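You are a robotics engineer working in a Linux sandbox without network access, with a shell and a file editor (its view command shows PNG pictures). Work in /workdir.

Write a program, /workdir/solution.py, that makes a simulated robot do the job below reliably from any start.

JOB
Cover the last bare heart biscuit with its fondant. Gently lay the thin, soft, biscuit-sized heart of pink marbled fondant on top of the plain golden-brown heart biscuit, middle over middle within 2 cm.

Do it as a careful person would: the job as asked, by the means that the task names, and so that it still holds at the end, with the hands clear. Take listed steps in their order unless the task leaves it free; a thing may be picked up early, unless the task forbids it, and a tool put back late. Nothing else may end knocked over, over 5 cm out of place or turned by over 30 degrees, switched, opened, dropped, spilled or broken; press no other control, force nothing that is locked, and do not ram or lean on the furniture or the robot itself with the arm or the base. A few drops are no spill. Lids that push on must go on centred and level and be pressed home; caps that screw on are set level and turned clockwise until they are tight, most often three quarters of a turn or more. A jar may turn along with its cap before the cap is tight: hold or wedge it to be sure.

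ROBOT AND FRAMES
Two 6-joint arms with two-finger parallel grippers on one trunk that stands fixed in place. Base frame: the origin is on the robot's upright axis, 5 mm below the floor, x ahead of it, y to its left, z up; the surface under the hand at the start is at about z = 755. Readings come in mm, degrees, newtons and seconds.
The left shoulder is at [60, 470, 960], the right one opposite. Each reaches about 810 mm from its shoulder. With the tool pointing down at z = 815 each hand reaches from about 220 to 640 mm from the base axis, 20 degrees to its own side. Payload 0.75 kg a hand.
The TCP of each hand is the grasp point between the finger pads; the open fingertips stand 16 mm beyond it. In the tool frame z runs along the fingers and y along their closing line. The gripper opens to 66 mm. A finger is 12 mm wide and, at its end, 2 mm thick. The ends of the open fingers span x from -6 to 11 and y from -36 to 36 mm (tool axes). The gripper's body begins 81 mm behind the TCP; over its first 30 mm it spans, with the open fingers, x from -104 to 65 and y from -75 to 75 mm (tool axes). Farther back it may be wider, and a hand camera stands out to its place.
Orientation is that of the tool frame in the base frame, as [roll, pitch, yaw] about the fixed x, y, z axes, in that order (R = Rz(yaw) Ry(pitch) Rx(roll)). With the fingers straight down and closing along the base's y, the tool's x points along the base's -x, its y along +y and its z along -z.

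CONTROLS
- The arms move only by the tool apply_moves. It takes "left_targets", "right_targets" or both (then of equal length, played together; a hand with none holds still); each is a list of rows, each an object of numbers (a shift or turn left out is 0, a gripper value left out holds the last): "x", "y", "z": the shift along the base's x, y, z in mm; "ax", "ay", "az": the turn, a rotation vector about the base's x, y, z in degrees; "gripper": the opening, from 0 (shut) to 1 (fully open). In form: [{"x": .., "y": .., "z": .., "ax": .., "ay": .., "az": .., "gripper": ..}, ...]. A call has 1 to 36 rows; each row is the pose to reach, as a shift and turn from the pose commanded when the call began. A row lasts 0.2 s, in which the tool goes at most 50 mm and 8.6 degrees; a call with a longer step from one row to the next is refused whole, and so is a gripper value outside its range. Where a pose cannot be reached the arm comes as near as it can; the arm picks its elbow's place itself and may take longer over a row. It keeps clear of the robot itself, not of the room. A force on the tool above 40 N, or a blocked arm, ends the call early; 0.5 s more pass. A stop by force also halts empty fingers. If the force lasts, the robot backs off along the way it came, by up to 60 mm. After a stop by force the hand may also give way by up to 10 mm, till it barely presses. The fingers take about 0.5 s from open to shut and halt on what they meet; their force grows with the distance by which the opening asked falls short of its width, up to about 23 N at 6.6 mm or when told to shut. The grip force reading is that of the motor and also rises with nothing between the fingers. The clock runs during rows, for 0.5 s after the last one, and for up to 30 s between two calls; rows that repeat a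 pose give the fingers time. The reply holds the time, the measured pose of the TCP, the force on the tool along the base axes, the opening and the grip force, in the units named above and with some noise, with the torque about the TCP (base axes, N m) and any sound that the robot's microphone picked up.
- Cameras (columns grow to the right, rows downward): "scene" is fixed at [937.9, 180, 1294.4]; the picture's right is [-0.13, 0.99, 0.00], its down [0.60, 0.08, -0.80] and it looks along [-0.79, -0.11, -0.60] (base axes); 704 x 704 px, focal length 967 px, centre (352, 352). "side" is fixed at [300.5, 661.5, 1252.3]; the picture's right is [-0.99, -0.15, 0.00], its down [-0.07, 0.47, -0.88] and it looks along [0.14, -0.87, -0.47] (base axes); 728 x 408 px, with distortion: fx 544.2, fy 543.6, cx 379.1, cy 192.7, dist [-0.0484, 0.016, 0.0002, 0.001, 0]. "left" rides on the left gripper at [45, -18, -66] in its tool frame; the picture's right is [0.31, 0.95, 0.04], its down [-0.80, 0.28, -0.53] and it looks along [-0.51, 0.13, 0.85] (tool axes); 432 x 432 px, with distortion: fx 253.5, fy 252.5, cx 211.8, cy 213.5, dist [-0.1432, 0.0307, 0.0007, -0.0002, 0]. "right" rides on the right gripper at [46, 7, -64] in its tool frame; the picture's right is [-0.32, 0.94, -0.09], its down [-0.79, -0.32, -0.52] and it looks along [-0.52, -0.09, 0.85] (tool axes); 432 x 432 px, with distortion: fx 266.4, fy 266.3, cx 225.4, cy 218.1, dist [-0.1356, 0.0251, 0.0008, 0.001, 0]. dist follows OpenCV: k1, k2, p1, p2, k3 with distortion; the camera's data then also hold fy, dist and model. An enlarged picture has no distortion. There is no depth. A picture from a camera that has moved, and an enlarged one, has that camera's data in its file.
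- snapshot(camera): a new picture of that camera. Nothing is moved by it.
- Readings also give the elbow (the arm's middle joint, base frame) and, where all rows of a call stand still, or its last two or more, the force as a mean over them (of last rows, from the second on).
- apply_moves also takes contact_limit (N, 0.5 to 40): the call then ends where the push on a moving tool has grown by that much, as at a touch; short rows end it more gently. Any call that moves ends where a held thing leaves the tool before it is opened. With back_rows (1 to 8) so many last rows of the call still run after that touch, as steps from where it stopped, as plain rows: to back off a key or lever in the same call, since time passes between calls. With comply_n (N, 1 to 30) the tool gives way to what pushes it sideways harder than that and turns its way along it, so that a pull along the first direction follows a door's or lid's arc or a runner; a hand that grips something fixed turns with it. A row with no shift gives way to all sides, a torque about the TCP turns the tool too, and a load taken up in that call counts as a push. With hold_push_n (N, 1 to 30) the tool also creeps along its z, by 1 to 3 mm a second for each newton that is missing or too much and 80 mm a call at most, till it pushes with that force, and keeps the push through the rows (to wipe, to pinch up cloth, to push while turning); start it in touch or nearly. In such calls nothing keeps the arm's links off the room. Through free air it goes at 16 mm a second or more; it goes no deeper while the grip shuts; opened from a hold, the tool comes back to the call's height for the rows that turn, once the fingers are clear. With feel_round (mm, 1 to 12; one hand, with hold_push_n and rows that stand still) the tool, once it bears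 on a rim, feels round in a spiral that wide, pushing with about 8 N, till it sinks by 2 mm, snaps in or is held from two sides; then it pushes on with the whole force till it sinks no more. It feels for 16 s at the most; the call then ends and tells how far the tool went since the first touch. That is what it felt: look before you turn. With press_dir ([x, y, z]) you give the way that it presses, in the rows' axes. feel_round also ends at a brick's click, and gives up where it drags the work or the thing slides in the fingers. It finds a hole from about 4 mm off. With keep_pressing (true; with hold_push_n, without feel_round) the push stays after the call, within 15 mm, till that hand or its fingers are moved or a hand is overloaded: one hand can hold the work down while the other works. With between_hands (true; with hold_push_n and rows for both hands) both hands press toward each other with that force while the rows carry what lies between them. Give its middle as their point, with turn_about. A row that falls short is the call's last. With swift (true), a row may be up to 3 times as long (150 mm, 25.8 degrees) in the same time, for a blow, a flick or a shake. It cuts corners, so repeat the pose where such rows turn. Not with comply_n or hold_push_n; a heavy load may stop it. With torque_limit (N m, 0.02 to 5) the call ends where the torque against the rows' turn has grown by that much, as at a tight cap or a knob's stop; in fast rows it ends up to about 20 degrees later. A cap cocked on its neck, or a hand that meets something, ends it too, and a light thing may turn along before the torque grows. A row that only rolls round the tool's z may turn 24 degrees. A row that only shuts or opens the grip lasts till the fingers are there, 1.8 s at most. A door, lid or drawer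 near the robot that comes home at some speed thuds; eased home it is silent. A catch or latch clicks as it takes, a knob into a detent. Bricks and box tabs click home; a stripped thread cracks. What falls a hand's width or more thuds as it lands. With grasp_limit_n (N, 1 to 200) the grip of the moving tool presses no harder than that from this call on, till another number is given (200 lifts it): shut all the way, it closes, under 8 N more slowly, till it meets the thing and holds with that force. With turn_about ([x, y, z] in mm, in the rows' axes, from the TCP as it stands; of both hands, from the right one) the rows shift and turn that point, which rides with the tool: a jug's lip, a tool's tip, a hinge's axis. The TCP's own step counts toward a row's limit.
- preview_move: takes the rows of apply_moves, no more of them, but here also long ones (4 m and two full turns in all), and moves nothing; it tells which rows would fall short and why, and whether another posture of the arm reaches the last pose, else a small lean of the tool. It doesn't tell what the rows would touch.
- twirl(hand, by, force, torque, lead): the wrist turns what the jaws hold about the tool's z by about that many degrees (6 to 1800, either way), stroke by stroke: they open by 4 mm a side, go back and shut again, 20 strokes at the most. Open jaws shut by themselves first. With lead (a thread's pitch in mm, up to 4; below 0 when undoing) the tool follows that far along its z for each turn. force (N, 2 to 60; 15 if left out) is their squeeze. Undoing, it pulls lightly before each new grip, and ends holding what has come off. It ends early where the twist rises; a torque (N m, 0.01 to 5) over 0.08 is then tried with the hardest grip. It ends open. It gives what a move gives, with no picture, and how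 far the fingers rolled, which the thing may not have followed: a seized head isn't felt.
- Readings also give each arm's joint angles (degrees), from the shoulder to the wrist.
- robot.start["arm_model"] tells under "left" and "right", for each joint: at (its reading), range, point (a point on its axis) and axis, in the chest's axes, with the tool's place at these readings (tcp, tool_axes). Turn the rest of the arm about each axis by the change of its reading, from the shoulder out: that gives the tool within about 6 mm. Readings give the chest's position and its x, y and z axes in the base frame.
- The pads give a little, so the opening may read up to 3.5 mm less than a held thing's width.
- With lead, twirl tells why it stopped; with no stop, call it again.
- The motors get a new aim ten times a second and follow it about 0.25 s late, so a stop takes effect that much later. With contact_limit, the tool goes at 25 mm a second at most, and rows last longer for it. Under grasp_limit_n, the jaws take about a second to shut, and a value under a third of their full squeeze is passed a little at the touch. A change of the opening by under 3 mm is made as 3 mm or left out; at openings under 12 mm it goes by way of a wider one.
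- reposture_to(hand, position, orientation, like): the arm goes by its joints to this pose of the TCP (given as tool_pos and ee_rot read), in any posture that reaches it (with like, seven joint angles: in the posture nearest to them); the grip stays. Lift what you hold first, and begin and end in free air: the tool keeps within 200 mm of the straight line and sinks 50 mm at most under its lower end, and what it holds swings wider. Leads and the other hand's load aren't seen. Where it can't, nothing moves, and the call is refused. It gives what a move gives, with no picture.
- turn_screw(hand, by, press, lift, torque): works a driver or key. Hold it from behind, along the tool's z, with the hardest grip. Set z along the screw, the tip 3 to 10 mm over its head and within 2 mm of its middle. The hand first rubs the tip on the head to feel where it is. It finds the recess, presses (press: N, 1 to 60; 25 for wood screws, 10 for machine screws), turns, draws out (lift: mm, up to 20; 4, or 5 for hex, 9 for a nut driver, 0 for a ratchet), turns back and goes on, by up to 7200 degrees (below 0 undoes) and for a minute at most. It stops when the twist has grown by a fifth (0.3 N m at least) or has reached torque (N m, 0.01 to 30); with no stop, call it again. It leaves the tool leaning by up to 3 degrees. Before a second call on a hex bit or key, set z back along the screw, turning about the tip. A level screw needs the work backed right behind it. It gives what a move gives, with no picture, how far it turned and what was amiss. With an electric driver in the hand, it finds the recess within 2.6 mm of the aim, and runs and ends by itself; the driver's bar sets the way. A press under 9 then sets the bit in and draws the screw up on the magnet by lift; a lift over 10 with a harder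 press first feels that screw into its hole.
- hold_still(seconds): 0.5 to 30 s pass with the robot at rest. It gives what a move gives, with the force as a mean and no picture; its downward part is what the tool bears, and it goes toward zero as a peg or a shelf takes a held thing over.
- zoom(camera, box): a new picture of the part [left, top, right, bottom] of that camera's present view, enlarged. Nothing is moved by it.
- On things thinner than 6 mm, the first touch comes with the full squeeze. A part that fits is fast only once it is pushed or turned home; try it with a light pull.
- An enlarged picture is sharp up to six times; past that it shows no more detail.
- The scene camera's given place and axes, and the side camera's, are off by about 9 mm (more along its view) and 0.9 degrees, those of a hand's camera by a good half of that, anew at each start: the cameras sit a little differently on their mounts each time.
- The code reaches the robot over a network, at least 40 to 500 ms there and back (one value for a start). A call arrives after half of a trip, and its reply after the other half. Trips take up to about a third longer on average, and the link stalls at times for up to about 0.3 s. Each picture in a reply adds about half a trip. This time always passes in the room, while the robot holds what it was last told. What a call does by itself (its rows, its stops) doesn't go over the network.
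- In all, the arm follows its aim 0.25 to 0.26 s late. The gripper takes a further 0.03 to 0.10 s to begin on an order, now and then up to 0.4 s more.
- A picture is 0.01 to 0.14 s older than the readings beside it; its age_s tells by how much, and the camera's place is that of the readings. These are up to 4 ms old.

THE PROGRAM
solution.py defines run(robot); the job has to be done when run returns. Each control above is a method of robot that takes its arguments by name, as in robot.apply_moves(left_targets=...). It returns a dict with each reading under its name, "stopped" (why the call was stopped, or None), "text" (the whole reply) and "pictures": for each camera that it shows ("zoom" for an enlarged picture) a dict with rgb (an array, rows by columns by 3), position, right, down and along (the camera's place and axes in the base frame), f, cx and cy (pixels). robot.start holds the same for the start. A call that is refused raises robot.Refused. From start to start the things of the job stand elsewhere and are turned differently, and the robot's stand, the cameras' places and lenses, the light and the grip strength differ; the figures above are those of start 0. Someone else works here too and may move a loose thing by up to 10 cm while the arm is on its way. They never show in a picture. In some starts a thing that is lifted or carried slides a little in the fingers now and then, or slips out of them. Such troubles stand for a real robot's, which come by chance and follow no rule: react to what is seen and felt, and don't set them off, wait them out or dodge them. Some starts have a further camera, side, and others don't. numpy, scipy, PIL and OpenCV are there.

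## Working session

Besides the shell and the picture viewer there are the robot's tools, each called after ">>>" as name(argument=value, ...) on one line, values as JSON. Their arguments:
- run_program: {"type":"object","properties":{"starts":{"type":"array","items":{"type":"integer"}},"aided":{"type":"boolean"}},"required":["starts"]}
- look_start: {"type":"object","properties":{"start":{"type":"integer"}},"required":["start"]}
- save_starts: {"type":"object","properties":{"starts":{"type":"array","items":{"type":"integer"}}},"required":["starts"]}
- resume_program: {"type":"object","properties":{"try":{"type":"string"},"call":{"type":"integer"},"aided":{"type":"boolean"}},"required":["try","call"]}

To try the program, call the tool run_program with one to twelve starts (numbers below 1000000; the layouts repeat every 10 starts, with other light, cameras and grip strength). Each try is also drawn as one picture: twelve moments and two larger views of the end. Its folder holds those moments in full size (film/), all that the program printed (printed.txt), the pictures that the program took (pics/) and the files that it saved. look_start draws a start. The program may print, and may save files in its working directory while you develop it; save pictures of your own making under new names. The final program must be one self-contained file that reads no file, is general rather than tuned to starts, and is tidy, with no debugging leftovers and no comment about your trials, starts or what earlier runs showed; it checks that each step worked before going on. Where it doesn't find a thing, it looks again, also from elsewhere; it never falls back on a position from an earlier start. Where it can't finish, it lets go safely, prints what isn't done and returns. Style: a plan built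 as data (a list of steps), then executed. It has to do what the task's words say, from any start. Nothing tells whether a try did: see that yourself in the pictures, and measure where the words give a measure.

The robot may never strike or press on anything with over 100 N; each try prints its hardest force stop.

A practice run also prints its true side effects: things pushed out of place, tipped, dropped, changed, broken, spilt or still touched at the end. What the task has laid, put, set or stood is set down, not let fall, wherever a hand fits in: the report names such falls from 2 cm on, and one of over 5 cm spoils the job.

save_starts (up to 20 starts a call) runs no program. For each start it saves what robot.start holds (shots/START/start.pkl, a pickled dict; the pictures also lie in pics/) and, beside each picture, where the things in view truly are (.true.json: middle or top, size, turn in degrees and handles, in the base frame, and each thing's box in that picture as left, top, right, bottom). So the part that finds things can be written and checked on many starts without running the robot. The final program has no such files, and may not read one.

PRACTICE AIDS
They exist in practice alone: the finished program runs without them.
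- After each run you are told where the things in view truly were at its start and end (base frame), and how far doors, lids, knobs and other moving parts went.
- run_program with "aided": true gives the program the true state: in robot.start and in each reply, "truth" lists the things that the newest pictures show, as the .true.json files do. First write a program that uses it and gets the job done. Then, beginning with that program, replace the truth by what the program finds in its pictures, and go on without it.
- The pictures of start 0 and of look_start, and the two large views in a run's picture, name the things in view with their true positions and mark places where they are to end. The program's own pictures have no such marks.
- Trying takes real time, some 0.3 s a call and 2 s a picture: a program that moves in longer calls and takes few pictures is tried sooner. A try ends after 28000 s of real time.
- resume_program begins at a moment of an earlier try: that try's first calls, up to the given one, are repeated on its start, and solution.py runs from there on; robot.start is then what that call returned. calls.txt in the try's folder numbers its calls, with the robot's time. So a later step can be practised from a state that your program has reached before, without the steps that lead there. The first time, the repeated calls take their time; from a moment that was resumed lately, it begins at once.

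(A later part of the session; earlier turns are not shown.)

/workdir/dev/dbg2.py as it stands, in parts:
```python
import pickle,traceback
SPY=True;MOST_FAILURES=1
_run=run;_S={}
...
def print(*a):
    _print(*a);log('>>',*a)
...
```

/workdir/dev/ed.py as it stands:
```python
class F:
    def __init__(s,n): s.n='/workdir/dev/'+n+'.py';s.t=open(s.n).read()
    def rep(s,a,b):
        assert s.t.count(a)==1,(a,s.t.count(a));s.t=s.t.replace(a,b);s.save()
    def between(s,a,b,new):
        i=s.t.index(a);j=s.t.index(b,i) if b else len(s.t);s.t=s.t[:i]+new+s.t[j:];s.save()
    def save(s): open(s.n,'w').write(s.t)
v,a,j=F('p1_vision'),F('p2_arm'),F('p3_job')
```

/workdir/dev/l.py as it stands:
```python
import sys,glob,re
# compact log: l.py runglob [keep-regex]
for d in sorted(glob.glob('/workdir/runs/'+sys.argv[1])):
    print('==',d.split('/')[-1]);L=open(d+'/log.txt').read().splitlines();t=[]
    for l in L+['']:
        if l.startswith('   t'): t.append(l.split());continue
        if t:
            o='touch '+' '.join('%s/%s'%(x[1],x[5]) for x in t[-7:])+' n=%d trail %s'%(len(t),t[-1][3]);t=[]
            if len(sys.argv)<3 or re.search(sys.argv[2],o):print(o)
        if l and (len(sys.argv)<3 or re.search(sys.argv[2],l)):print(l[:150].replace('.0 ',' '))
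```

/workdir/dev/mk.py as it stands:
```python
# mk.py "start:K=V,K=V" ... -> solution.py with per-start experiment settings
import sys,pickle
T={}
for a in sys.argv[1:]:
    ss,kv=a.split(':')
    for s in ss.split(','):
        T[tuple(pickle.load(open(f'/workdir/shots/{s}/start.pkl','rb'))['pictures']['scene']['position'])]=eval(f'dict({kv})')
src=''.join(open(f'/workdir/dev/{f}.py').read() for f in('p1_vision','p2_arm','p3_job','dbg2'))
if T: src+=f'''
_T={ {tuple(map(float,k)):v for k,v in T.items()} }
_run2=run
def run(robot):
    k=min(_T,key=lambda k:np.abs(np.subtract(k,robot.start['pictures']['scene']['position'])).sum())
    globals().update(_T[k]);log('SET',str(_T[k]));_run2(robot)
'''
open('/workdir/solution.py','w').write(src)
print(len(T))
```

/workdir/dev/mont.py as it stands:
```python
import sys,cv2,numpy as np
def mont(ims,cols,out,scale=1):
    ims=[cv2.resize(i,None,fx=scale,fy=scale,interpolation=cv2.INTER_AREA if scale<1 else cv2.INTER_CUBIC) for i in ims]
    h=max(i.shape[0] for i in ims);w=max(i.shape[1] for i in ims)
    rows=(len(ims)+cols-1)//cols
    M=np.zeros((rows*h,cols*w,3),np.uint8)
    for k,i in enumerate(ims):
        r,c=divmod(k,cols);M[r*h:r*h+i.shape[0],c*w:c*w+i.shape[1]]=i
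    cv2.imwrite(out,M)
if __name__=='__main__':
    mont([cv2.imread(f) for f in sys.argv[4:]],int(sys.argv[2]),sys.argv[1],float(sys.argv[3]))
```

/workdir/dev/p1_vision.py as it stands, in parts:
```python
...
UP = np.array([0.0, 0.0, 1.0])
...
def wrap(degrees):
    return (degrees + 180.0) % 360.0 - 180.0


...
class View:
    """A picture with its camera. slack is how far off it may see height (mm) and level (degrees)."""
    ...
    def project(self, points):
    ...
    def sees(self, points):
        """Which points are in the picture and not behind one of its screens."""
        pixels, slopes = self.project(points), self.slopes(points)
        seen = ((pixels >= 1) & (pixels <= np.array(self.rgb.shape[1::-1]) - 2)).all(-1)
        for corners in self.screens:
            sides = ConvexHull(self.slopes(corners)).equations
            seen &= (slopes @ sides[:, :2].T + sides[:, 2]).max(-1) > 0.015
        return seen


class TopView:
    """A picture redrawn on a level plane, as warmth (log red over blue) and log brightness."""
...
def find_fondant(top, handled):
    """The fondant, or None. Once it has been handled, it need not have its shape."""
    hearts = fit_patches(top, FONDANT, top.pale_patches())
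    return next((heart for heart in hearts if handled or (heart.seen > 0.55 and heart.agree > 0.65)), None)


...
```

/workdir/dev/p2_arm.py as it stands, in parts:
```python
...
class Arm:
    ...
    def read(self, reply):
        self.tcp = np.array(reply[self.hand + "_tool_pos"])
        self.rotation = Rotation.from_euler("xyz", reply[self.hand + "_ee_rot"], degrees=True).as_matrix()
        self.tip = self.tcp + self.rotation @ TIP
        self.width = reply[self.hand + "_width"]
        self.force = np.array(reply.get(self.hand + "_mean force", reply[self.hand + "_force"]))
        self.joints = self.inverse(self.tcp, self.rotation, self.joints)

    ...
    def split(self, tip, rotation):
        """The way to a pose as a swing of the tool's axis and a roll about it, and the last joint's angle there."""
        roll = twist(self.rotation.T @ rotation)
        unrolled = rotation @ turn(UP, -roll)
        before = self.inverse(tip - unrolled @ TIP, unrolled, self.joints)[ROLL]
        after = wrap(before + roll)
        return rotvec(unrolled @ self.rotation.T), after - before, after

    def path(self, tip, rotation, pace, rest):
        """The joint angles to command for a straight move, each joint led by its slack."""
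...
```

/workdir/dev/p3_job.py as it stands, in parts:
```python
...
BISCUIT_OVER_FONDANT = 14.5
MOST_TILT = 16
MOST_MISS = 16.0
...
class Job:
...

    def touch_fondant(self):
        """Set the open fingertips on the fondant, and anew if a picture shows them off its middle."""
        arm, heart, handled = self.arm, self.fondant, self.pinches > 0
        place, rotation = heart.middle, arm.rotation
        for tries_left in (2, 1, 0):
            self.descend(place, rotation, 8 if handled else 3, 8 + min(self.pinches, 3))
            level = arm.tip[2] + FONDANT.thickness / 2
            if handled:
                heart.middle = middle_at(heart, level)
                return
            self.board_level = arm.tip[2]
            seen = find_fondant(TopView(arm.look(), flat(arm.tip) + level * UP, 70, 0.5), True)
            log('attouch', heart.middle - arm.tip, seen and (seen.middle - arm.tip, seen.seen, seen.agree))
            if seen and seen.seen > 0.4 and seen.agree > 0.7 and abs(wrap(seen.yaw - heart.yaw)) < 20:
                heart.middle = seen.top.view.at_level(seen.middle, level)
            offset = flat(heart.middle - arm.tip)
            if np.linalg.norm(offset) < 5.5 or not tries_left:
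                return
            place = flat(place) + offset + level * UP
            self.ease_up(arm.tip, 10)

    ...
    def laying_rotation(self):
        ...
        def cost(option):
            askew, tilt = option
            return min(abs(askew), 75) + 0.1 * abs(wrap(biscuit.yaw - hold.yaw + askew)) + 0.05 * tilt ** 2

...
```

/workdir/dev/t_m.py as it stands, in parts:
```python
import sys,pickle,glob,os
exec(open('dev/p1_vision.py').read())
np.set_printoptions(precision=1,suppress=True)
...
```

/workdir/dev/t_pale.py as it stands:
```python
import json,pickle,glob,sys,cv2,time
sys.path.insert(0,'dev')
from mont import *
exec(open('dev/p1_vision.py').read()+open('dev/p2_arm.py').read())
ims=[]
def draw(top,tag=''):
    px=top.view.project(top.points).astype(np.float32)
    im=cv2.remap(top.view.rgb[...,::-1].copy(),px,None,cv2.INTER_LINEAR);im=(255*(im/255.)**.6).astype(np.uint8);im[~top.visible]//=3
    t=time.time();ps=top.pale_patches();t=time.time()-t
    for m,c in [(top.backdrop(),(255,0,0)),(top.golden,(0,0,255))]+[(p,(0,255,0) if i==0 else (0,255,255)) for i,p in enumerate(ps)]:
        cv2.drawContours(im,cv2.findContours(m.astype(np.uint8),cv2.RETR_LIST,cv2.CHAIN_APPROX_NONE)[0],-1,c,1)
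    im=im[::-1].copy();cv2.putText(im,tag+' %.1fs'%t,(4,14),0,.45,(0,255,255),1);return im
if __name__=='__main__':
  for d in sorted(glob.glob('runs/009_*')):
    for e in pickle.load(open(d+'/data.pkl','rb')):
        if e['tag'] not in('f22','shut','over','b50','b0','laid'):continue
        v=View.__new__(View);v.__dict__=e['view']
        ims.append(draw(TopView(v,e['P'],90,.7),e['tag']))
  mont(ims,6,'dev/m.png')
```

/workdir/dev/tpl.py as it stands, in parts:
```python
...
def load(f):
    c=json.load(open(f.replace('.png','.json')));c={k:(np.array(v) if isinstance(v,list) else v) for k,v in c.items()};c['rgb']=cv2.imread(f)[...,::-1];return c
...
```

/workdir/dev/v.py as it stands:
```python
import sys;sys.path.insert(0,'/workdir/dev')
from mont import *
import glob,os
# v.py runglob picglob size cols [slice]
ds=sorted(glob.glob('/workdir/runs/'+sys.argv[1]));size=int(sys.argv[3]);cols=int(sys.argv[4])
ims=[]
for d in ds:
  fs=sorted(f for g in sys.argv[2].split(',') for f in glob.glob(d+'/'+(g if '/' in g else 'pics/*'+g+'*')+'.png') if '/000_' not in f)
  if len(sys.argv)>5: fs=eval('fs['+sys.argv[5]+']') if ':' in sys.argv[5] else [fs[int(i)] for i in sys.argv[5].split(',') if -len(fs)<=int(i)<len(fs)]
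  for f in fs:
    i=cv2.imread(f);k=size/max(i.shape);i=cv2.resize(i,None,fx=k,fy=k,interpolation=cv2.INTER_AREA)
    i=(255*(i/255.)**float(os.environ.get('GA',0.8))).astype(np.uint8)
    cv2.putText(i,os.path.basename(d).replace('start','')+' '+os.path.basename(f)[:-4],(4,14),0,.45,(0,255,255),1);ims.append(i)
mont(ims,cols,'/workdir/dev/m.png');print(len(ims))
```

```bash
cd /workdir && python3 dev/l.py '021_*' 'pinched|cling [1-9]|RESULT|track|attouch|STOP' | cut -c1-110; python3 dev/v.py '021_*' zoom 200 6 0,1,2,3,-1,-1
```

```text
== 021_start1
attouch [-2.7 2.1 -0.7] ([-1.8 0.8 0.7] 0.67 0.78)
pinched [-3.5 2 0.0] 0.00 lean 36.7 twist 136.4
track [-9.8 0.8 0.0] 0.57 0.02
RESULT miss 3 [-3 -0 -0.0] [-8.3 -5.4 5.0] 0.09 0.00 agree 0.84 area 2570.5
== 021_start11
attouch [-2.8 3.4 -2.4] ([-3 3.8 0.2] 0.58 0.64)
pinched [-2.5 4.9 -0.0] 0.00 lean 37.3 twist 136.9
track [1.5 3 0.0] 0.55 0.01
cling 61 [1.2 -0.7 11.7]
cling 4.2 [-1.6 -1.4 16.1]
RESULT miss 6.4 [-6 -2.2 -0.0] [-11 -6.5 5.0] 0.10 0.01 agree 0.78 area 2713.5
== 021_start12
attouch [-5.1 -3.5 -0.9] ([-4.9 -0 0.1] 0.81 0.96)
attouch [3.2 1 0.9] ([2.6 0.4 1.4] 0.67 0.96)
pinched [1.8 -0.7 0.0] 0.00 lean 32.7 twist 101.5
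track [-12 -3 0.0] 0.65 0.07
RESULT miss 8.6 [2.2 -8.2 -0.0] [4.4 -11 5.0] 0.28 0.03 agree 0.64 area 2366.5
== 021_start17
attouch [-3.7 -2.7 -1.5] ([-4.9 -0.8 -0.9] 0.83 0.96)
attouch [1.8 3.9 2.0] ([4.1 4.6 0.9] 0.75 0.87)
pinched [2 3.3 0.0] 0.00 lean 36.8 twist 70.7
track [-0.8 -2.2 0.0] 0.84 0.01
cling 492.8 [0.8 2.3 9.4]
RESULT miss 8.4 [-3.8 7.5 -0.0] [-5.6 4 5.0] 0.21 0.00 agree 0.52 area 2488.0
== 021_start4
attouch [-0.2 0.8 -0.5] ([-1.4 1.6 0.0] 0.72 0.94)
pinched [-3.5 3.3 0.0] 0.00 lean 34.4 twist 136.7
track [-5.2 0.8 0.0] 0.56 0.00
cling 357.8 [-1.7 3.6 9.5]
cling 364 [-1.2 3.2 12.4]
cling 295.5 [-1.2 3.2 12.4]
cling 4.2 [-1.7 1 29.5]
RESULT miss 4.6 [0.8 4.5 -0.0] [2.5 4.3 5.0] 0.24 0.00 agree 0.99 area 2534.8
== 021_start6
attouch [-2.4 2.8 -0.7] ([-2.7 5.3 -0.1] 0.75 0.98)
attouch [-1 -1.2 1.0] ([-0.5 1.4 0.3] 0.72 0.94)
pinched [-3.4 3.4 0.0] 0.00 lean 43.5 twist 133.3
35
```

View /workdir/dev/m.png

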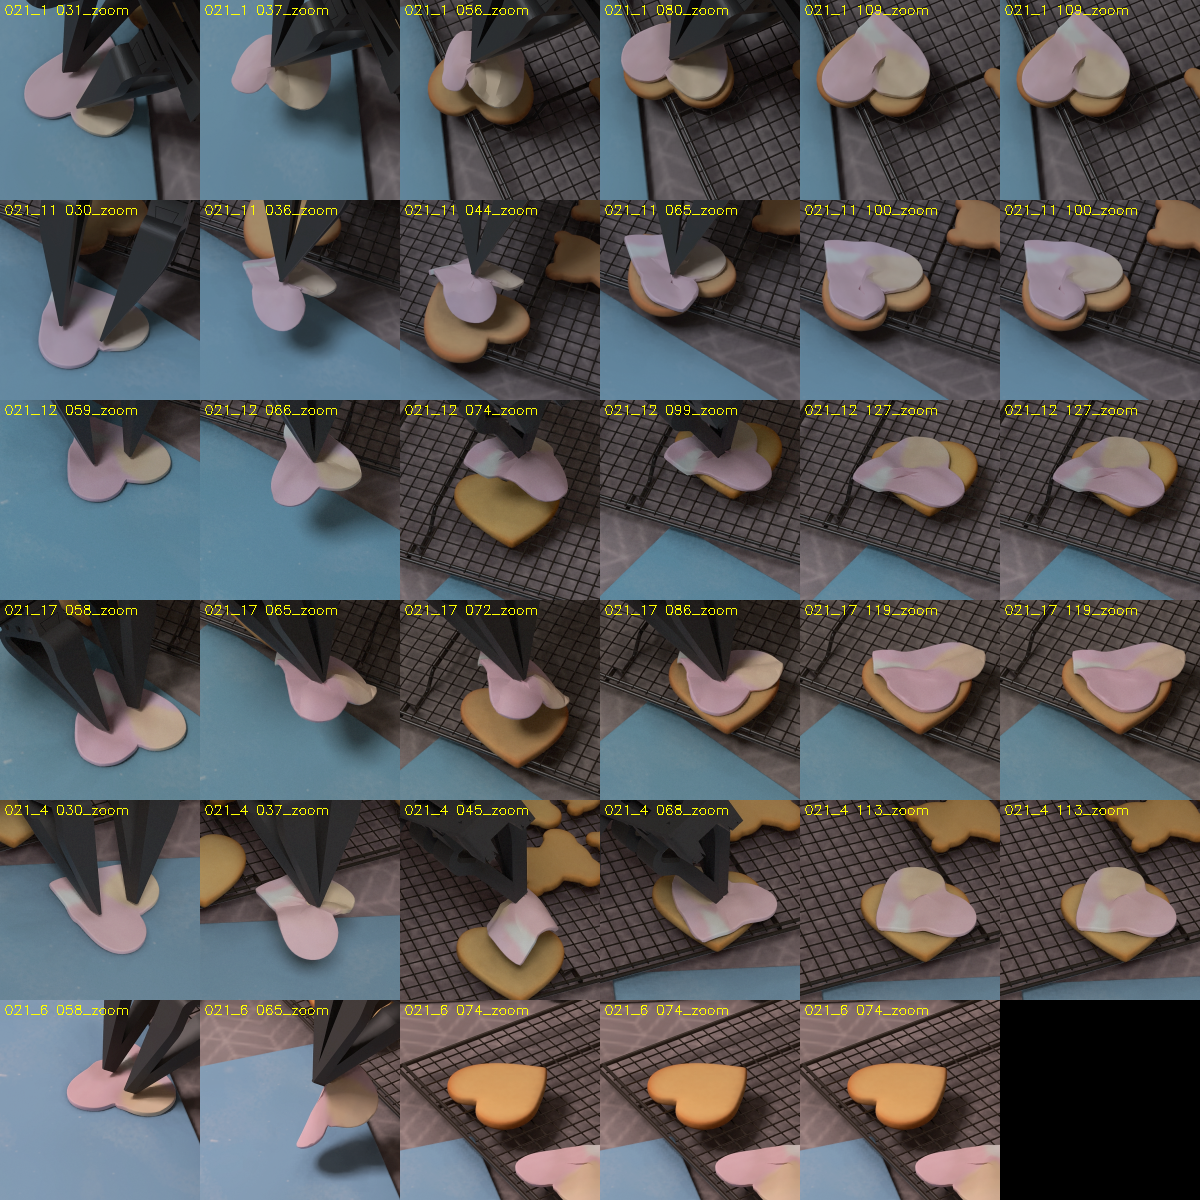

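```bash
cd /workdir && python3 dev/l.py '021_start[16]' 'viewp|^B|holds|askew|SPY|^touch|left|right' | cut -c1-130; python3 dev/l.py '021_start1[27]' 'askew|^touch|SPY down' | cut -c1-130; cat dev/t_v.py; python3 dev/t_v.py '021_start[16]' check_hold : raw
```

```text
== 021_start1
left (34 14)
right (38 24)
left (34 14)
touch 2.4/6.8 2.1/7.7 1.9/7.9 1.4/8.7 1.5/7.2 1.1/7.8 0.7/8.8 n=12 trail 6.5
SPY touch TRUE ((575 0.00 749.0) 751 748.0)(503 31 761.0) tip [582.1 7.6 744.3]
SPY lifted TRUE ((575 -3 794.0) 803 784.0)(503 31 761.0) tip [583.5 5.9 794.5]
holds 0.00
holds 0.00
askew 0 tilt 0 lean 36.7 roll -4.5
viewpoint (0 0.67) [-36.6 56 26.7]
holds 0.00
B None [0.1 -1.9 3.1]
askew 0 tilt 0 lean 36.7 roll -0.77
viewpoint (0 0.58) [6.8 85.5 -6.0]
holds 0.00
B None [0.3 -2.4 3.4]
askew 0 tilt 0 lean 36.7 roll -0.21
viewpoint (0 0.58) [26.2 45.3 -20.0]
holds 0.00
B None [1.5 -0.2 2.4]
askew 0 tilt 0 lean 36.7 roll 0.19
viewpoint (0 0.62) [28.4 -78.6 -20.4]
holds 0.00
B ([521.7 43.6 760.3] -167.9 0.69 0.80 [16.3 18.2 1.5]) [1 2.4 -1.2]
askew 0 tilt 0 lean 36.7 roll -1.46
SPY rolled [-1.3 -0.6 -1.8] TRUE ((509 32 791.0) 802 781.0)(503 31 761.0) tip [519 44.3 793.8]
holds 0.00
touch 1.4/5.8 1.0/6.5 0.6/6.0 0.1/7.8 -0.1/8.3 -0.2/7.8 -0.2/8.6 n=15 trail 5.7
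SPY down [-0.5 -2 -0.2] TRUE ((504 28 767.0) 771 765.0)(504 31 761.0) tip [515.2 40.8 761.8]
== 021_start6
left (30 10)
right (36 8)
left (30 10)
touch 2.6/5.6 3.3/5.1 1.9/7.2 1.8/7.3 1.2/8.1 1.5/6.3 0.7/8.8 n=13 trail 6.6
touch 0.6/5.6 1.3/4.5 0.7/4.5 0.0/5.6 -0.2/5.8 -0.8/7.5 -1.0/7.5 n=16 trail 6.3
SPY touch TRUE ((586 -10 765.0) 767 764.0)(448 -19 777.0) tip [590.8 -4.7 771.0]
SPY lifted TRUE ((585 -7 803.0) 824 779.0)(448 -19 777.0) tip [591.7 -7.2 822.5]
holds 0.22
holds 0.44
askew 0 tilt 0 lean 43.5 roll 30.2
viewpoint (0 0.88) [21.1 78.9 -27.1]
holds 0.76
== 021_start12
touch 2.9/5.6 2.7/5.7 2.1/6.2 1.6/6.9 1.7/6.5 1.4/6.2 0.9/6.5 n=14 trail 7.2
touch 1.4/3.9 0.9/5.8 0.8/5.1 -0.1/6.7 -0.6/7.8 -0.5/7.3 -0.9/8.2 n=14 trail 6.4
askew 10 tilt 16 lean 17.4 roll -163.1
askew -50 tilt 16 lean 20.5 roll -102.9
touch -3.7/4.5 -4.6/5.0 -5.7/5.5 -6.5/5.9 -6.3/5.7 -6.5/6.4 -7.0/7.7 n=17 trail 4.3
SPY down [0.3 0.5 -7.0] TRUE ((443 -69 779.0) 788 778.0)(440 -65 773.0) tip [439.8 -73.4 771.8]
== 021_start17
touch 3.4/5.9 3.0/6.8 2.2/8.3 1.9/8.2 2.2/6.7 1.7/7.6 1.5/8.5 n=13 trail 5.9
touch 1.5/5.3 -0.6/5.5 -0.7/6.0 -0.9/7.1 -1.5/8.4 -1.9/9.1 -2.0/10.0 n=14 trail 4.1
askew -160 tilt 0 lean 36.8 roll 3.6
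askew -160 tilt 0 lean 36.8 roll -2.8
touch 6.5/5.8 5.2/5.9 4.7/6.8 4.3/7.4 4.0/8.0 3.9/8.4 3.7/9.1 n=8 trail 4.9
SPY down [-1.8 0.5 3.7] TRUE ((488 -10 771.0) 777 770.0)(492 -15 766.0) tip [492 -18.8 769.8]
import sys;sys.path.insert(0,'dev')
from t_pale import *
ims=[]
for d in sorted(glob.glob('runs/'+sys.argv[1])):
    es=[e for e in pickle.load(open(d+'/data.pkl','rb')) if e['tag'] in sys.argv[2].split(',')]
    for e in eval('es['+sys.argv[3]+']'):
        v=View.__new__(View);v.__dict__=e['view'];P=e['F'] if e['tag'] in('sight_fondant','pinch') else e['B'][0]
        top=TopView(v,P,90,.7);hs=fit_patches(top,BISCUIT,top.golden_patches())
        if len(sys.argv)>4: ims.append(cv2.resize((255*(v.rgb[...,::-1]/255.)**.6).astype(np.uint8),(258,258)))
        ims.append(draw(top,d[-2:]+' '+e['tag'][:7]+(' %.2f %.2f'%(hs[0].seen,hs[0].agree) if hs else '')))
mont(ims,6,'dev/m.png')
```

View /workdir/dev/m.png

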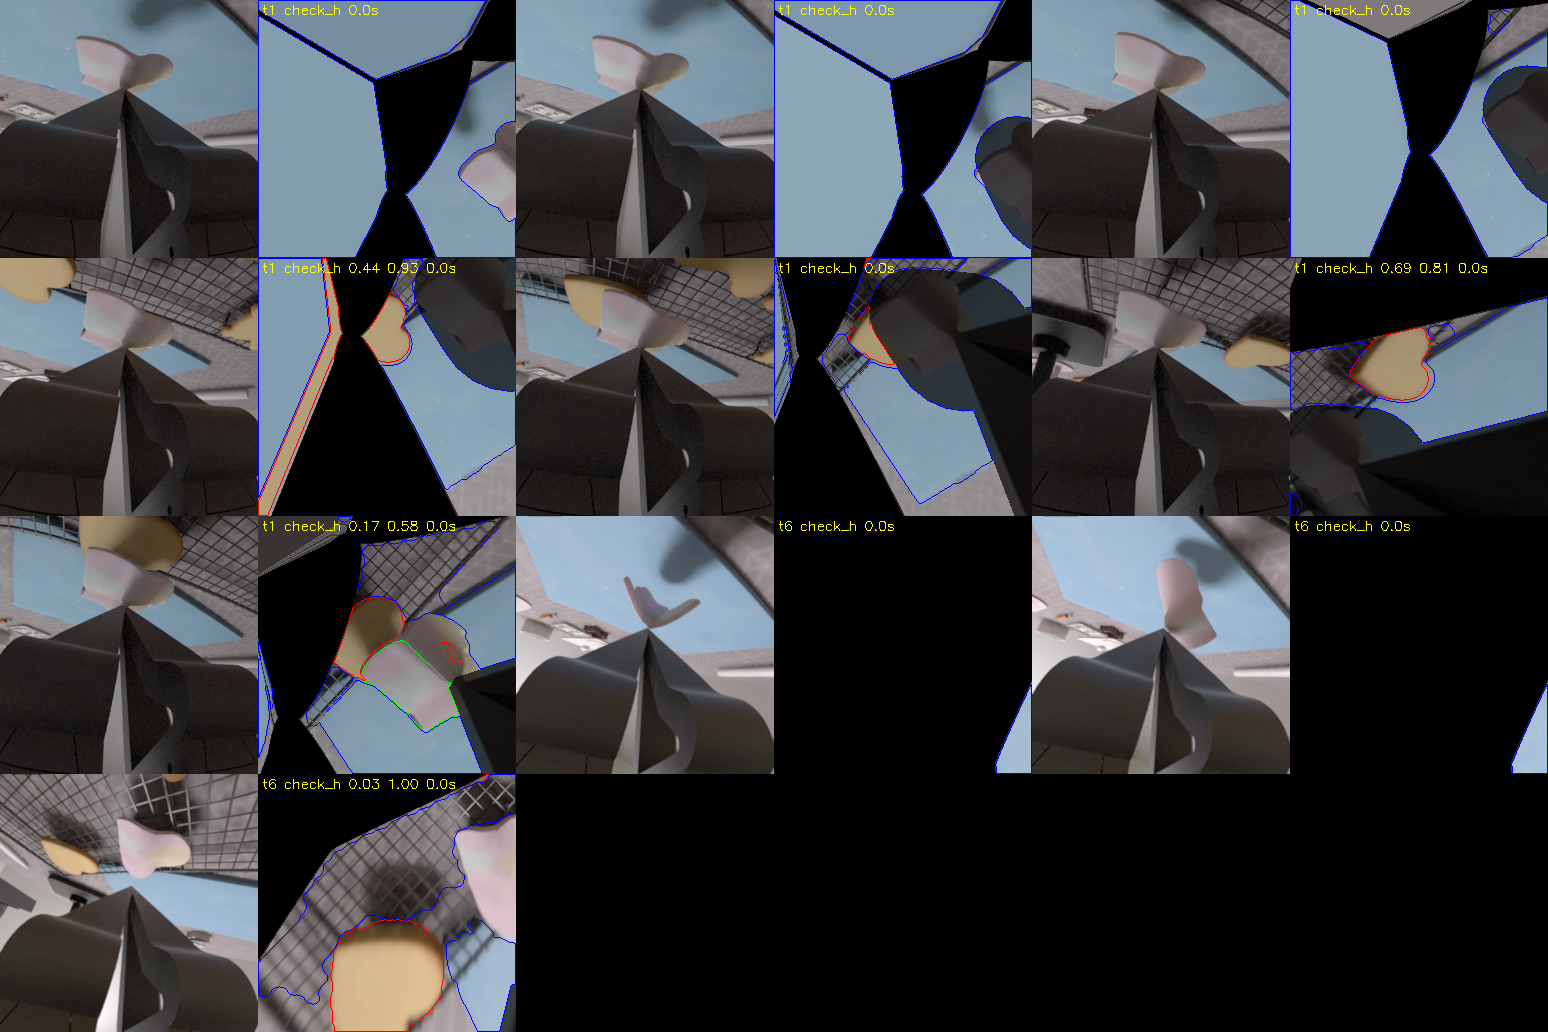

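```bash
cd /workdir && python3 - <<'E'
import sys;sys.path.insert(0,'dev')
from ed import *
v.rep('''self.rgb.shape[1::-1]) - 2)).all(-1)
''','''self.rgb.shape[1::-1]) - 2)).all(-1)
        seen &= np.linalg.norm(slopes, axis=-1) < 1.35
''')
E
cat > dev/t_n.py <<'E'
import sys,pickle,glob;sys.path.insert(0,'dev')
from mont import *
exec(open('dev/p1_vision.py').read())
ims=[]
for r in sorted(glob.glob('runs/'+sys.argv[1])):
    D=pickle.load(open(r+'/data.pkl','rb'));o=[]
    for d in D:
        if d['tag'] in('pinch','touch_fondant','sight_fondant'):
            v=View.__new__(View);v.__dict__=d['view'];t=d['tag']!='sight_fondant'
            h=find_fondant(TopView(v,d['tip']+1.2*UP if t else d['F'],70 if t else 85,.5),True)
            if h:o.append('%s lean %.0f n.y %.1f y.z %.1f'%(d['tag'][0],np.degrees(np.arccos(-d['R'][2,2])),np.degrees(h.normal@d['R'][:,1]),np.degrees(d['R'][2,1]))+(' nlean %.0f'%np.degrees(np.arccos(-h.normal@d['R'][:,2])) if t else ''))
        if d['tag']=='check_hold':
            v=View.__new__(View);v.__dict__=d['view'];u,w=v.project(d['tip']).astype(int)
            im=(255*(v.rgb[max(0,w-150):w+50,max(0,u-120):u+120,::-1]/255.)**.7).astype(np.uint8).copy();cv2.putText(im,r[5:],(4,14),0,.45,(0,255,255),1);ims.append(im);break
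    print(r[5:],' | '.join(o[2:]))
mont(ims,6,'dev/m.png')
E
python3 dev/t_n.py '02[01]_*'; grep -E '^survey|^F' runs/021_start6/log.txt
```

```text
020_start11 s lean 38 n.y -0.3 y.z -0.5 | p lean 39 n.y 1.4 y.z -0.2 nlean 44
020_start16 s lean 50 n.y 0.2 y.z -1.7 | p lean 51 n.y 0.7 y.z -1.6 nlean 52
020_start17 s lean 30 n.y 0.0 y.z -3.5 | p lean 31 n.y -1.7 y.z -3.4 nlean 31
020_start19 s lean 30 n.y 0.5 y.z 0.4 | p lean 30 n.y 2.9 y.z 0.5 nlean 30
020_start7 s lean 32 n.y 0.3 y.z -3.5 | p lean 33 n.y 0.2 y.z -3.4 nlean 32
021_start1 s lean 36 n.y -0.5 y.z -0.3 | t lean 37 n.y -0.5 y.z -0.3 nlean 39
021_start11 s lean 36 n.y 0.2 y.z -0.4 | t lean 37 n.y 0.4 y.z -0.2 nlean 40
021_start12 s lean 32 n.y 0.3 y.z -2.6 | t lean 33 n.y 2.9 y.z -1.5 nlean 30 | t lean 33 n.y 3.0 y.z -2.0 nlean 31
021_start17 s lean 36 n.y 0.1 y.z -4.0 | t lean 37 n.y 0.5 y.z -3.7 nlean 36 | t lean 37 n.y -0.8 y.z -3.9 nlean 37
021_start4 s lean 34 n.y -0.1 y.z -1.2 | t lean 34 n.y -0.0 y.z -0.6 nlean 33
021_start6 s lean 42 n.y -0.2 y.z -3.7 | t lean 43 n.y 0.4 y.z -3.7 nlean 41 | t lean 43 n.y -0.2 y.z -3.9 nlean 41
survey [432.0 -196.0 762.0] [557.2 -3.2 761.0] [448.2 -5.2 775.0]
F [588.1 -14.4 769.2] -179.2 0.89 1.00 2990.8
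F [592.0 -11.4 769.9] -179.0 0.86 1.00 2675.8
F [592.9 -10.6 770.0] -178.8 0.86 1.00 2624.5
```

View /workdir/dev/m.png

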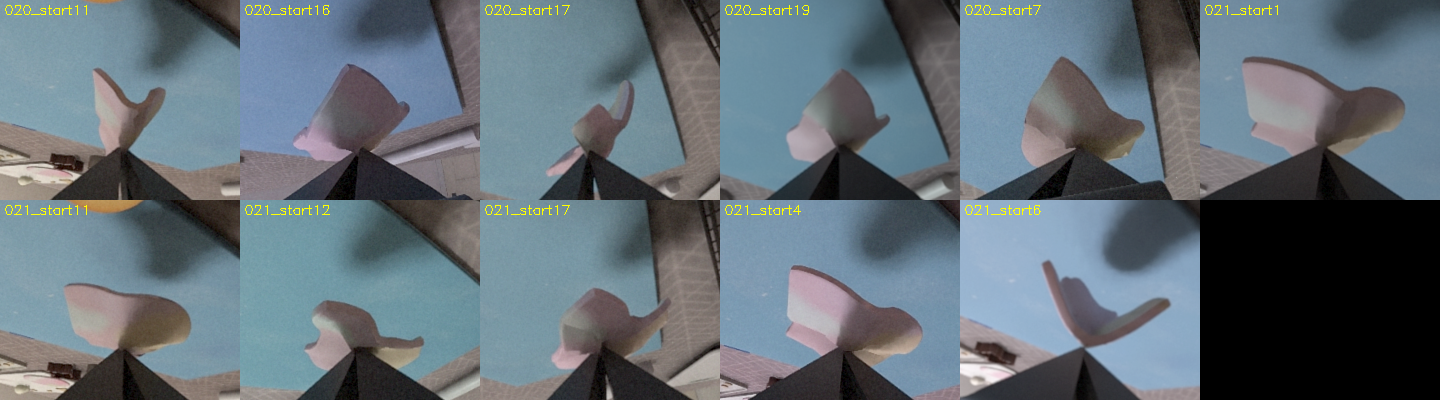

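```bash
cd /workdir && python3 - <<'E'
import sys;sys.path.insert(0,'dev')
from ed import *
j.rep("MOST_TILT = 16","MOST_TILT = 24")
j.rep("min(abs(askew), 75) + 0.1 * abs(wrap(biscuit.yaw - hold.yaw + askew)) + 0.05 * tilt ** 2","min(abs(askew), 65) + 0.05 * abs(wrap(biscuit.yaw - hold.yaw + askew)) + 0.04 * tilt ** 2")
E
sed -i 's/^SPY=True;MOST_FAILURES=1/SPY=True;MOST_FAILURES=5/' dev/dbg2.py; python3 dev/mk.py
cat > dev/res.py <<'E'
import sys,glob,re
for d in sorted(glob.glob('/workdir/runs/'+sys.argv[1])): print(d.split('/')[-1],sorted(f.split('/')[-1] for f in glob.glob(d+'/*')))
E
python3 dev/res.py '021_start6'
```

```text
0
021_start6 ['calls.txt', 'data.pkl', 'film', 'film.png', 'log.txt', 'moves.txt', 'pics', 'printed.txt', 'solution.py']
```

>>> run_program(starts=[6,26,22,24,29,25], aided=true)

```text
start 6: the program ran to its end; ended at 168 s after 112 calls; force stops 0; side effects: none; picture: runs/022_start6/film.png
truly, at the start (base frame, mm): fondant heart middle [588.0, -14.0, 765.0]; plain heart biscuit middle [448.0, -19.0, 777.0], turned -146.0 degrees; phone stand middle [437.0, -210.0, 973.0], turned -9.0 degrees; water pot middle [399.0, 228.0, 773.0], turned 110.0 degrees; teddy bear biscuit middle [469.0, 165.0, 777.0], turned 90.0 degrees; phone stand arm middle [387.0, -279.0, 1203.0], turned to 0.0 degrees (shut 0.0, open 170.0); teddy bear biscuit middle [512.0, 210.0, 777.0], turned 90.0 degrees; stitching wheel middle [319.0, -81.0, 761.0], turned -79.0 degrees; cooling rack middle [486.0, 104.0, 765.0], turned 43.0 degrees; teddy bear biscuit middle [510.0, 120.0, 777.0], turned 90.0 degrees; phone clamp middle [323.0, -361.0, 1196.0], slid to -0.0 (shut 0.0, open 26.0); water brush middle [469.0, 317.0,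 761.0], turned 11.0 degrees; teddy bear biscuit middle [557.0, 162.0, 777.0], turned 90.0 degrees; toothed wheel middle [305.0, -12.0, 760.0], turned to -0.0 degrees (shut 0.0, open 360.0); teddy bear biscuit middle [638.0, 157.0, 777.0], turned 90.0 degrees; fondant smoother middle [526.0, -372.0, 780.0], turned 85.0 degrees
truly, at the end (base frame, mm): fondant heart middle [440.0, -33.0, 783.0]; plain heart biscuit middle [448.0, -20.0, 777.0], turned -146.0 degrees; cooling rack middle [486.0, 103.0, 765.0], turned 43.0 degrees; teddy bear biscuit middle [510.0, 120.0, 777.0], turned 90.0 degrees; phone stand middle [437.0, -210.0, 973.0], turned -9.0 degrees; stitching wheel middle [319.0, -81.0, 761.0], turned -79.0 degrees; toothed wheel middle [305.0, -12.0, 760.0], turned to -0.0 degrees (shut 0.0, open 360.0); teddy bear biscuit middle [469.0, 165.0, 777.0], turned 90.0 degrees; phone clamp middle [323.0, -361.0, 1196.0], slid to -0.0 (shut 0.0, open 26.0); teddy bear biscuit middle [557.0, 162.0, 777.0], turned 90.0 degrees; phone stand arm middle [387.0, -279.0, 1203.0], turned to 0.0 degrees (shut 0.0, open 170.0); fondant board middle [658.0, -56.0, 760.0], turned 27.0 degrees; teddy bear biscuit middle [512.0, 210.0, 777.0], turned 90.0 degrees; water pot middle [399.0, 228.0, 773.0], turned 110.0 degrees; teddy bear biscuit middle [638.0, 157.0, 777.0], turned 90.0 degrees; water brush middle [469.0, 317.0, 761.0], turned 11.0 degrees
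truly, parts that move: phone stand arm turns from 0 (shut) to 170 (open) degrees: 0 at the start, 0 to 0 on the way, 0 at the end; phone clamp slides from 0 (shut) to 26 (open) mm: -0 at the start, -0 to -0 on the way, -0 at the end; toothed wheel turns from 0 (shut) to 360 (open) degrees: -0 at the start, -0 to -0 on the way, -0 at the end
Done: the fondant lies on the biscuit.

start 26: the program ran to its end; ended at 61 s after 35 calls; force stops 0; side effects: none; picture: runs/022_start26/film.png
truly, at the start (base frame, mm): fondant heart middle [588.0, -14.0, 765.0]; plain heart biscuit middle [448.0, -19.0, 777.0], turned -146.0 degrees; teddy bear biscuit middle [469.0, 165.0, 777.0], turned 90.0 degrees; water pot middle [399.0, 228.0, 773.0], turned 110.0 degrees; cooling rack middle [486.0, 104.0, 765.0], turned 43.0 degrees; phone stand arm middle [387.0, -279.0, 1203.0], turned to 0.0 degrees (shut 0.0, open 170.0); teddy bear biscuit middle [510.0, 120.0, 777.0], turned 90.0 degrees; teddy bear biscuit middle [512.0, 210.0, 777.0], turned 90.0 degrees; phone stand middle [437.0, -210.0, 973.0], turned -9.0 degrees; teddy bear biscuit middle [557.0, 162.0, 777.0], turned 90.0 degrees; stitching wheel middle [319.0, -81.0, 761.0], turned -79.0 degrees; water brush middle [469.0, 317.0, 761.0], turned 11.0 degrees; toothed wheel middle [305.0, -12.0, 760.0], turned to -0.0 degrees (shut 0.0, open 360.0); teddy bear biscuit middle [638.0, 157.0, 777.0], turned 90.0 degrees; fondant board middle [658.0, -56.0, 760.0], turned 27.0 degrees; fondant smoother middle [526.0, -372.0, 780.0], turned 85.0 degrees
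truly, at the end (base frame, mm): fondant heart middle [588.0, -14.0, 765.0]; plain heart biscuit middle [448.0, -19.0, 777.0], turned -146.0 degrees; fondant board middle [658.0, -56.0, 760.0], turned 27.0 degrees; cooling rack middle [486.0, 104.0, 765.0], turned 43.0 degrees; teddy bear biscuit middle [510.0, 120.0, 777.0], turned 90.0 degrees; teddy bear biscuit middle [557.0, 162.0, 777.0], turned 90.0 degrees; phone stand middle [437.0, -210.0, 973.0], turned -9.0 degrees; teddy bear biscuit middle [638.0, 157.0, 777.0], turned 90.0 degrees; teddy bear biscuit middle [469.0, 165.0, 777.0], turned 90.0 degrees; teddy bear biscuit middle [512.0, 210.0, 777.0], turned 90.0 degrees; water pot middle [399.0, 228.0, 773.0], turned 110.0 degrees; stitching wheel middle [319.0, -81.0, 761.0], turned -79.0 degrees; toothed wheel middle [305.0, -12.0, 760.0], turned to -0.0 degrees (shut 0.0, open 360.0); teddy bear cutter middle [701.0, -260.0, 764.0], turned 130.0 degrees; heart cutter middle [774.0, -193.0, 766.0], turned 58.0 degrees; water brush middle [469.0, 317.0, 761.0], turned 11.0 degrees
truly, parts that move: phone stand arm turns from 0 (shut) to 170 (open) degrees: 0 at the start, 0 to 0 on the way, 0 at the end; toothed wheel turns from 0 (shut) to 360 (open) degrees: -0 at the start, -0 to -0 on the way, -0 at the end
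Couldn't sight the fondant: the fondant is out of this hand's reach
Couldn't choose a hand: neither hand reaches both hearts
Couldn't sight the fondant: the fondant is out of this hand's reach
Couldn't choose a hand: neither hand reaches both hearts
Couldn't sight the fondant: the fondant is out of this hand's reach
Not done: choose a hand; sight the fondant; set the fingertips on its middle; pinch the fondant; lift the fondant; sight the biscuit; line the fondant up with the biscuit; lay the fondant on the biscuit; check that it lies middle over middle; take the hand away

start 22: the program ran to its end; ended at 183 s after 113 calls; force stops 0; side effects: none; picture: runs/022_start22/film.png
truly, at the start (base frame, mm): fondant heart middle [575.0, -98.0, 761.0]; plain heart biscuit middle [440.0, -65.0, 773.0], turned 49.0 degrees; phone stand middle [414.0, -280.0, 979.0], turned 3.0 degrees; stitching wheel middle [279.0, -145.0, 757.0], turned -89.0 degrees; water pot middle [405.0, 144.0, 769.0], turned 75.0 degrees; toothed wheel middle [279.0, -73.0, 756.0], turned to -0.0 degrees (shut 0.0, open 360.0); teddy bear biscuit middle [466.0, 87.0, 773.0], turned 86.0 degrees; water brush middle [446.0, 222.0, 757.0], turned 14.0 degrees; teddy bear biscuit middle [512.0, 130.0, 773.0], turned 86.0 degrees; cooling rack middle [479.0, 25.0, 761.0], turned 40.0 degrees; phone stand arm middle [377.0, -361.0, 1219.0], turned to 0.0 degrees (shut 0.0, open 170.0); teddy bear biscuit middle [505.0, 40.0, 773.0], turned 86.0 degrees; teddy bear biscuit middle [554.0, 79.0, 773.0], turned 86.0 degrees; phone clamp middle [329.0, -458.0, 1211.0], slid to -0.0 (shut 0.0, open 27.0); ball tool middle [560.0, -390.0, 757.0], turned 82.0 degrees; fondant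 smoother middle [477.0, -466.0, 776.0], turned 108.0 degrees
truly, at the end (base frame, mm): fondant heart middle [442.0, -65.0, 779.0]; plain heart biscuit middle [440.0, -65.0, 773.0], turned 49.0 degrees; cooling rack middle [479.0, 25.0, 761.0], turned 40.0 degrees; teddy bear biscuit middle [505.0, 40.0, 773.0], turned 86.0 degrees; teddy bear biscuit middle [466.0, 87.0, 773.0], turned 86.0 degrees; teddy bear biscuit middle [554.0, 79.0, 773.0], turned 86.0 degrees; toothed wheel middle [279.0, -73.0, 756.0], turned to -0.0 degrees (shut 0.0, open 360.0); phone stand middle [414.0, -280.0, 979.0], turned 3.0 degrees; teddy bear biscuit middle [512.0, 130.0, 773.0], turned 86.0 degrees; stitching wheel middle [279.0, -145.0, 757.0], turned -89.0 degrees; water pot middle [405.0, 144.0, 769.0], turned 75.0 degrees; fondant board middle [643.0, -143.0, 756.0], turned 24.0 degrees; teddy bear biscuit middle [635.0, 70.0, 773.0], turned 86.0 degrees; water brush middle [446.0, 222.0, 757.0], turned 14.0 degrees; ball tool middle [560.0, -390.0, 757.0], turned 82.0 degrees; lustre dust pot middle [626.0, 250.0, 758.0], turned 37.0 degrees
truly, parts that move: toothed wheel turns from 0 (shut) to 360 (open) degrees: -0 at the start, -0 to -0 on the way, -0 at the end; phone stand arm turns from 0 (shut) to 170 (open) degrees: 0 at the start, 0 to 0 on the way, 0 at the end; phone clamp slides from 0 (shut) to 27 (open) mm: -0 at the start, -0 to -0 on the way, -0 at the end
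Done: the fondant lies on the biscuit.

start 24: the program ran to its end; ended at 351 s after 222 calls; force stops 0; side effects: none; picture: runs/022_start24/film.png
truly, at the start (base frame, mm): fondant heart middle [581.0, 9.0, 756.0]; plain heart biscuit middle [500.0, 38.0, 769.0], turned 18.0 degrees; phone stand middle [458.0, -186.0, 957.0], turned 20.0 degrees; water pot middle [323.0, 214.0, 764.0], turned 94.0 degrees; teddy bear biscuit middle [444.0, 175.0, 769.0], turned 96.0 degrees; stitching wheel middle [315.0, -112.0, 753.0], turned -66.0 degrees; phone stand arm middle [447.0, -267.0, 1179.0], turned to 0.0 degrees (shut 0.0, open 170.0); teddy bear biscuit middle [483.0, 224.0, 769.0], turned 96.0 degrees; toothed wheel middle [287.0, -47.0, 752.0], turned to -0.0 degrees (shut 0.0, open 360.0); teddy bear biscuit middle [490.0, 134.0, 769.0], turned 96.0 degrees; cooling rack middle [467.0, 115.0, 757.0], turned 49.0 degrees; teddy bear biscuit middle [532.0, 181.0, 769.0], turned 96.0 degrees; water brush middle [466.0, 354.0, 752.0], turned 4.0 degrees; teddy bear biscuit middle [613.0, 185.0, 769.0], turned 96.0 degrees; lustre dust pot middle [546.0, 419.0, 753.0], turned 116.0 degrees; dusting brush middle [637.0, 364.0, 752.0], turned 120.0 degrees
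truly, at the end (base frame, mm): fondant heart middle [501.0, 50.0, 774.0]; plain heart biscuit middle [501.0, 38.0, 769.0], turned 18.0 degrees; cooling rack middle [467.0, 115.0, 757.0], turned 49.0 degrees; teddy bear biscuit middle [490.0, 134.0, 769.0], turned 96.0 degrees; teddy bear biscuit middle [444.0, 175.0, 769.0], turned 96.0 degrees; teddy bear biscuit middle [532.0, 181.0, 769.0], turned 96.0 degrees; fondant board middle [655.0, -25.0, 751.0], turned 33.0 degrees; teddy bear biscuit middle [483.0, 224.0, 769.0], turned 96.0 degrees; teddy bear biscuit middle [613.0, 185.0, 769.0], turned 96.0 degrees; phone stand middle [458.0, -186.0, 957.0], turned 20.0 degrees; phone stand arm middle [447.0, -267.0, 1179.0], turned to 0.0 degrees (shut 0.0, open 170.0); toothed wheel middle [287.0, -47.0, 752.0], turned to -0.0 degrees (shut 0.0, open 360.0); stitching wheel middle [315.0, -112.0, 753.0], turned -66.0 degrees; water pot middle [323.0, 214.0, 764.0], turned 94.0 degrees; water brush middle [466.0, 354.0, 752.0], turned 4.0 degrees; heart cutter middle [778.0, -144.0, 758.0], turned 102.0 degrees
truly, parts that move: phone stand arm turns from 0 (shut) to 170 (open) degrees: 0 at the start, 0 to 0 on the way, 0 at the end; toothed wheel turns from 0 (shut) to 360 (open) degrees: -0 at the start, -0 to -0 on the way, -0 at the end
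Couldn't check that it lies middle over middle: the fondant isn't middle over middle on the biscuit
Done: the fondant lies on the biscuit.

start 29: the program ran to its end; ended at 136 s after 104 calls; force stops 0; side effects: none; picture: runs/022_start29/film.png
truly, at the start (base frame, mm): fondant heart middle [560.0, -25.0, 757.0]; plain heart biscuit middle [441.0, 10.0, 769.0], turned -179.0 degrees; phone stand middle [390.0, -259.0, 955.0], turned 28.0 degrees; phone stand arm middle [391.0, -340.0, 1175.0], turned to 0.0 degrees (shut 0.0, open 170.0); stitching wheel middle [292.0, -116.0, 753.0], turned -62.0 degrees; water pot middle [349.0, 179.0, 764.0], turned 128.0 degrees; toothed wheel middle [259.0, -52.0, 752.0], turned to -0.0 degrees (shut 0.0, open 360.0); teddy bear biscuit middle [430.0, 145.0, 769.0], turned 93.0 degrees; teddy bear biscuit middle [470.0, 193.0, 769.0], turned 93.0 degrees; cooling rack middle [450.0, 85.0, 757.0], turned 47.0 degrees; teddy bear biscuit middle [474.0, 102.0, 769.0], turned 93.0 degrees; teddy bear biscuit middle [518.0, 148.0, 769.0], turned 93.0 degrees; phone clamp middle [388.0, -439.0, 1168.0], slid to -0.0 (shut 0.0, open 24.0); water brush middle [430.0, 317.0, 753.0], turned 16.0 degrees; teddy bear biscuit middle [599.0, 149.0, 769.0], turned 93.0 degrees; fondant smoother middle [496.0, -391.0, 772.0], turned 88.0 degrees
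truly, at the end (base frame, mm): fondant heart middle [443.0, 16.0, 774.0]; plain heart biscuit middle [440.0, 8.0, 769.0], turned -179.0 degrees; cooling rack middle [451.0, 85.0, 757.0], turned 47.0 degrees; teddy bear biscuit middle [474.0, 102.0, 769.0], turned 93.0 degrees; teddy bear biscuit middle [430.0, 145.0, 769.0], turned 93.0 degrees; teddy bear biscuit middle [518.0, 148.0, 769.0], turned 93.0 degrees; teddy bear biscuit middle [470.0, 193.0, 769.0], turned 93.0 degrees; water pot middle [349.0, 179.0, 764.0], turned 128.0 degrees; toothed wheel middle [259.0, -52.0, 752.0], turned to -0.0 degrees (shut 0.0, open 360.0); stitching wheel middle [292.0, -116.0, 753.0], turned -62.0 degrees; teddy bear biscuit middle [599.0, 149.0, 769.0], turned 93.0 degrees; fondant board middle [633.0, -62.0, 751.0], turned 31.0 degrees; phone stand middle [390.0, -259.0, 955.0], turned 28.0 degrees; water brush middle [430.0, 317.0, 753.0], turned 16.0 degrees; teddy bear cutter middle [684.0, -229.0, 756.0], turned 84.0 degrees; heart cutter middle [756.0, -209.0, 758.0], turned 67.0 degrees
truly, parts that move: phone stand arm turns from 0 (shut) to 170 (open) degrees: 0 at the start, 0 to 0 on the way, 0 at the end; toothed wheel turns from 0 (shut) to 360 (open) degrees: -0 at the start, -0 to -0 on the way, -0 at the end; phone clamp slides from 0 (shut) to 24 (open) mm: -0 at the start, -0 to -0 on the way, -0 at the end
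Done: the fondant lies on the biscuit.

start 25: the program ran to its end; ended at 160 s after 96 calls; force stops 0; side effects: none; picture: runs/022_start25/film.png
truly, at the start (base frame, mm): fondant heart middle [599.0, -34.0, 759.0]; plain heart biscuit middle [566.0, 29.0, 772.0], turned 96.0 degrees; water pot middle [400.0, 183.0, 767.0], turned 85.0 degrees; teddy bear biscuit middle [493.0, 153.0, 772.0], turned 85.0 degrees; cooling rack middle [505.0, 90.0, 760.0], turned 39.0 degrees; teddy bear biscuit middle [531.0, 104.0, 772.0], turned 85.0 degrees; teddy bear biscuit middle [540.0, 194.0, 772.0], turned 85.0 degrees; phone stand middle [457.0, -215.0, 978.0], turned 30.0 degrees; teddy bear biscuit middle [581.0, 143.0, 772.0], turned 85.0 degrees; toothed wheel middle [320.0, -21.0, 754.0], turned to -0.0 degrees (shut 0.0, open 360.0); phone stand arm middle [462.0, -304.0, 1219.0], turned to 0.0 degrees (shut 0.0, open 170.0); stitching wheel middle [313.0, -92.0, 755.0], turned -95.0 degrees; water brush middle [508.0, 329.0, 755.0], turned 25.0 degrees; teddy bear biscuit middle [662.0, 132.0, 772.0], turned 85.0 degrees; lustre dust pot middle [637.0, 336.0, 756.0], turned 106.0 degrees; fondant smoother middle [492.0, -384.0, 775.0], turned 103.0 degrees
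truly, at the end (base frame, mm): fondant heart middle [559.0, 32.0, 777.0]; plain heart biscuit middle [566.0, 29.0, 772.0], turned 96.0 degrees; cooling rack middle [505.0, 90.0, 760.0], turned 39.0 degrees; teddy bear biscuit middle [531.0, 104.0, 772.0], turned 85.0 degrees; teddy bear biscuit middle [581.0, 143.0, 772.0], turned 85.0 degrees; teddy bear biscuit middle [493.0, 153.0, 772.0], turned 85.0 degrees; fondant board middle [665.0, -81.0, 754.0], turned 23.0 degrees; teddy bear biscuit middle [662.0, 132.0, 772.0], turned 85.0 degrees; teddy bear biscuit middle [540.0, 194.0, 772.0], turned 85.0 degrees; phone stand middle [457.0, -215.0, 978.0], turned 30.0 degrees; water pot middle [400.0, 183.0, 767.0], turned 85.0 degrees; toothed wheel middle [320.0, -21.0, 754.0], turned to -0.0 degrees (shut 0.0, open 360.0); stitching wheel middle [313.0, -92.0, 755.0], turned -95.0 degrees; teddy bear cutter middle [681.0, -278.0, 759.0], turned 100.0 degrees; water brush middle [508.0, 329.0, 755.0], turned 25.0 degrees; heart cutter middle [773.0, -244.0, 761.0], turned 101.0 degrees
truly, parts that move: toothed wheel turns from 0 (shut) to 360 (open) degrees: -0 at the start, -0 to -0 on the way, -0 at the end; phone stand arm turns from 0 (shut) to 170 (open) degrees: 0 at the start, 0 to 0 on the way, 0 at the end
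Done: the fondant lies on the biscuit.
```

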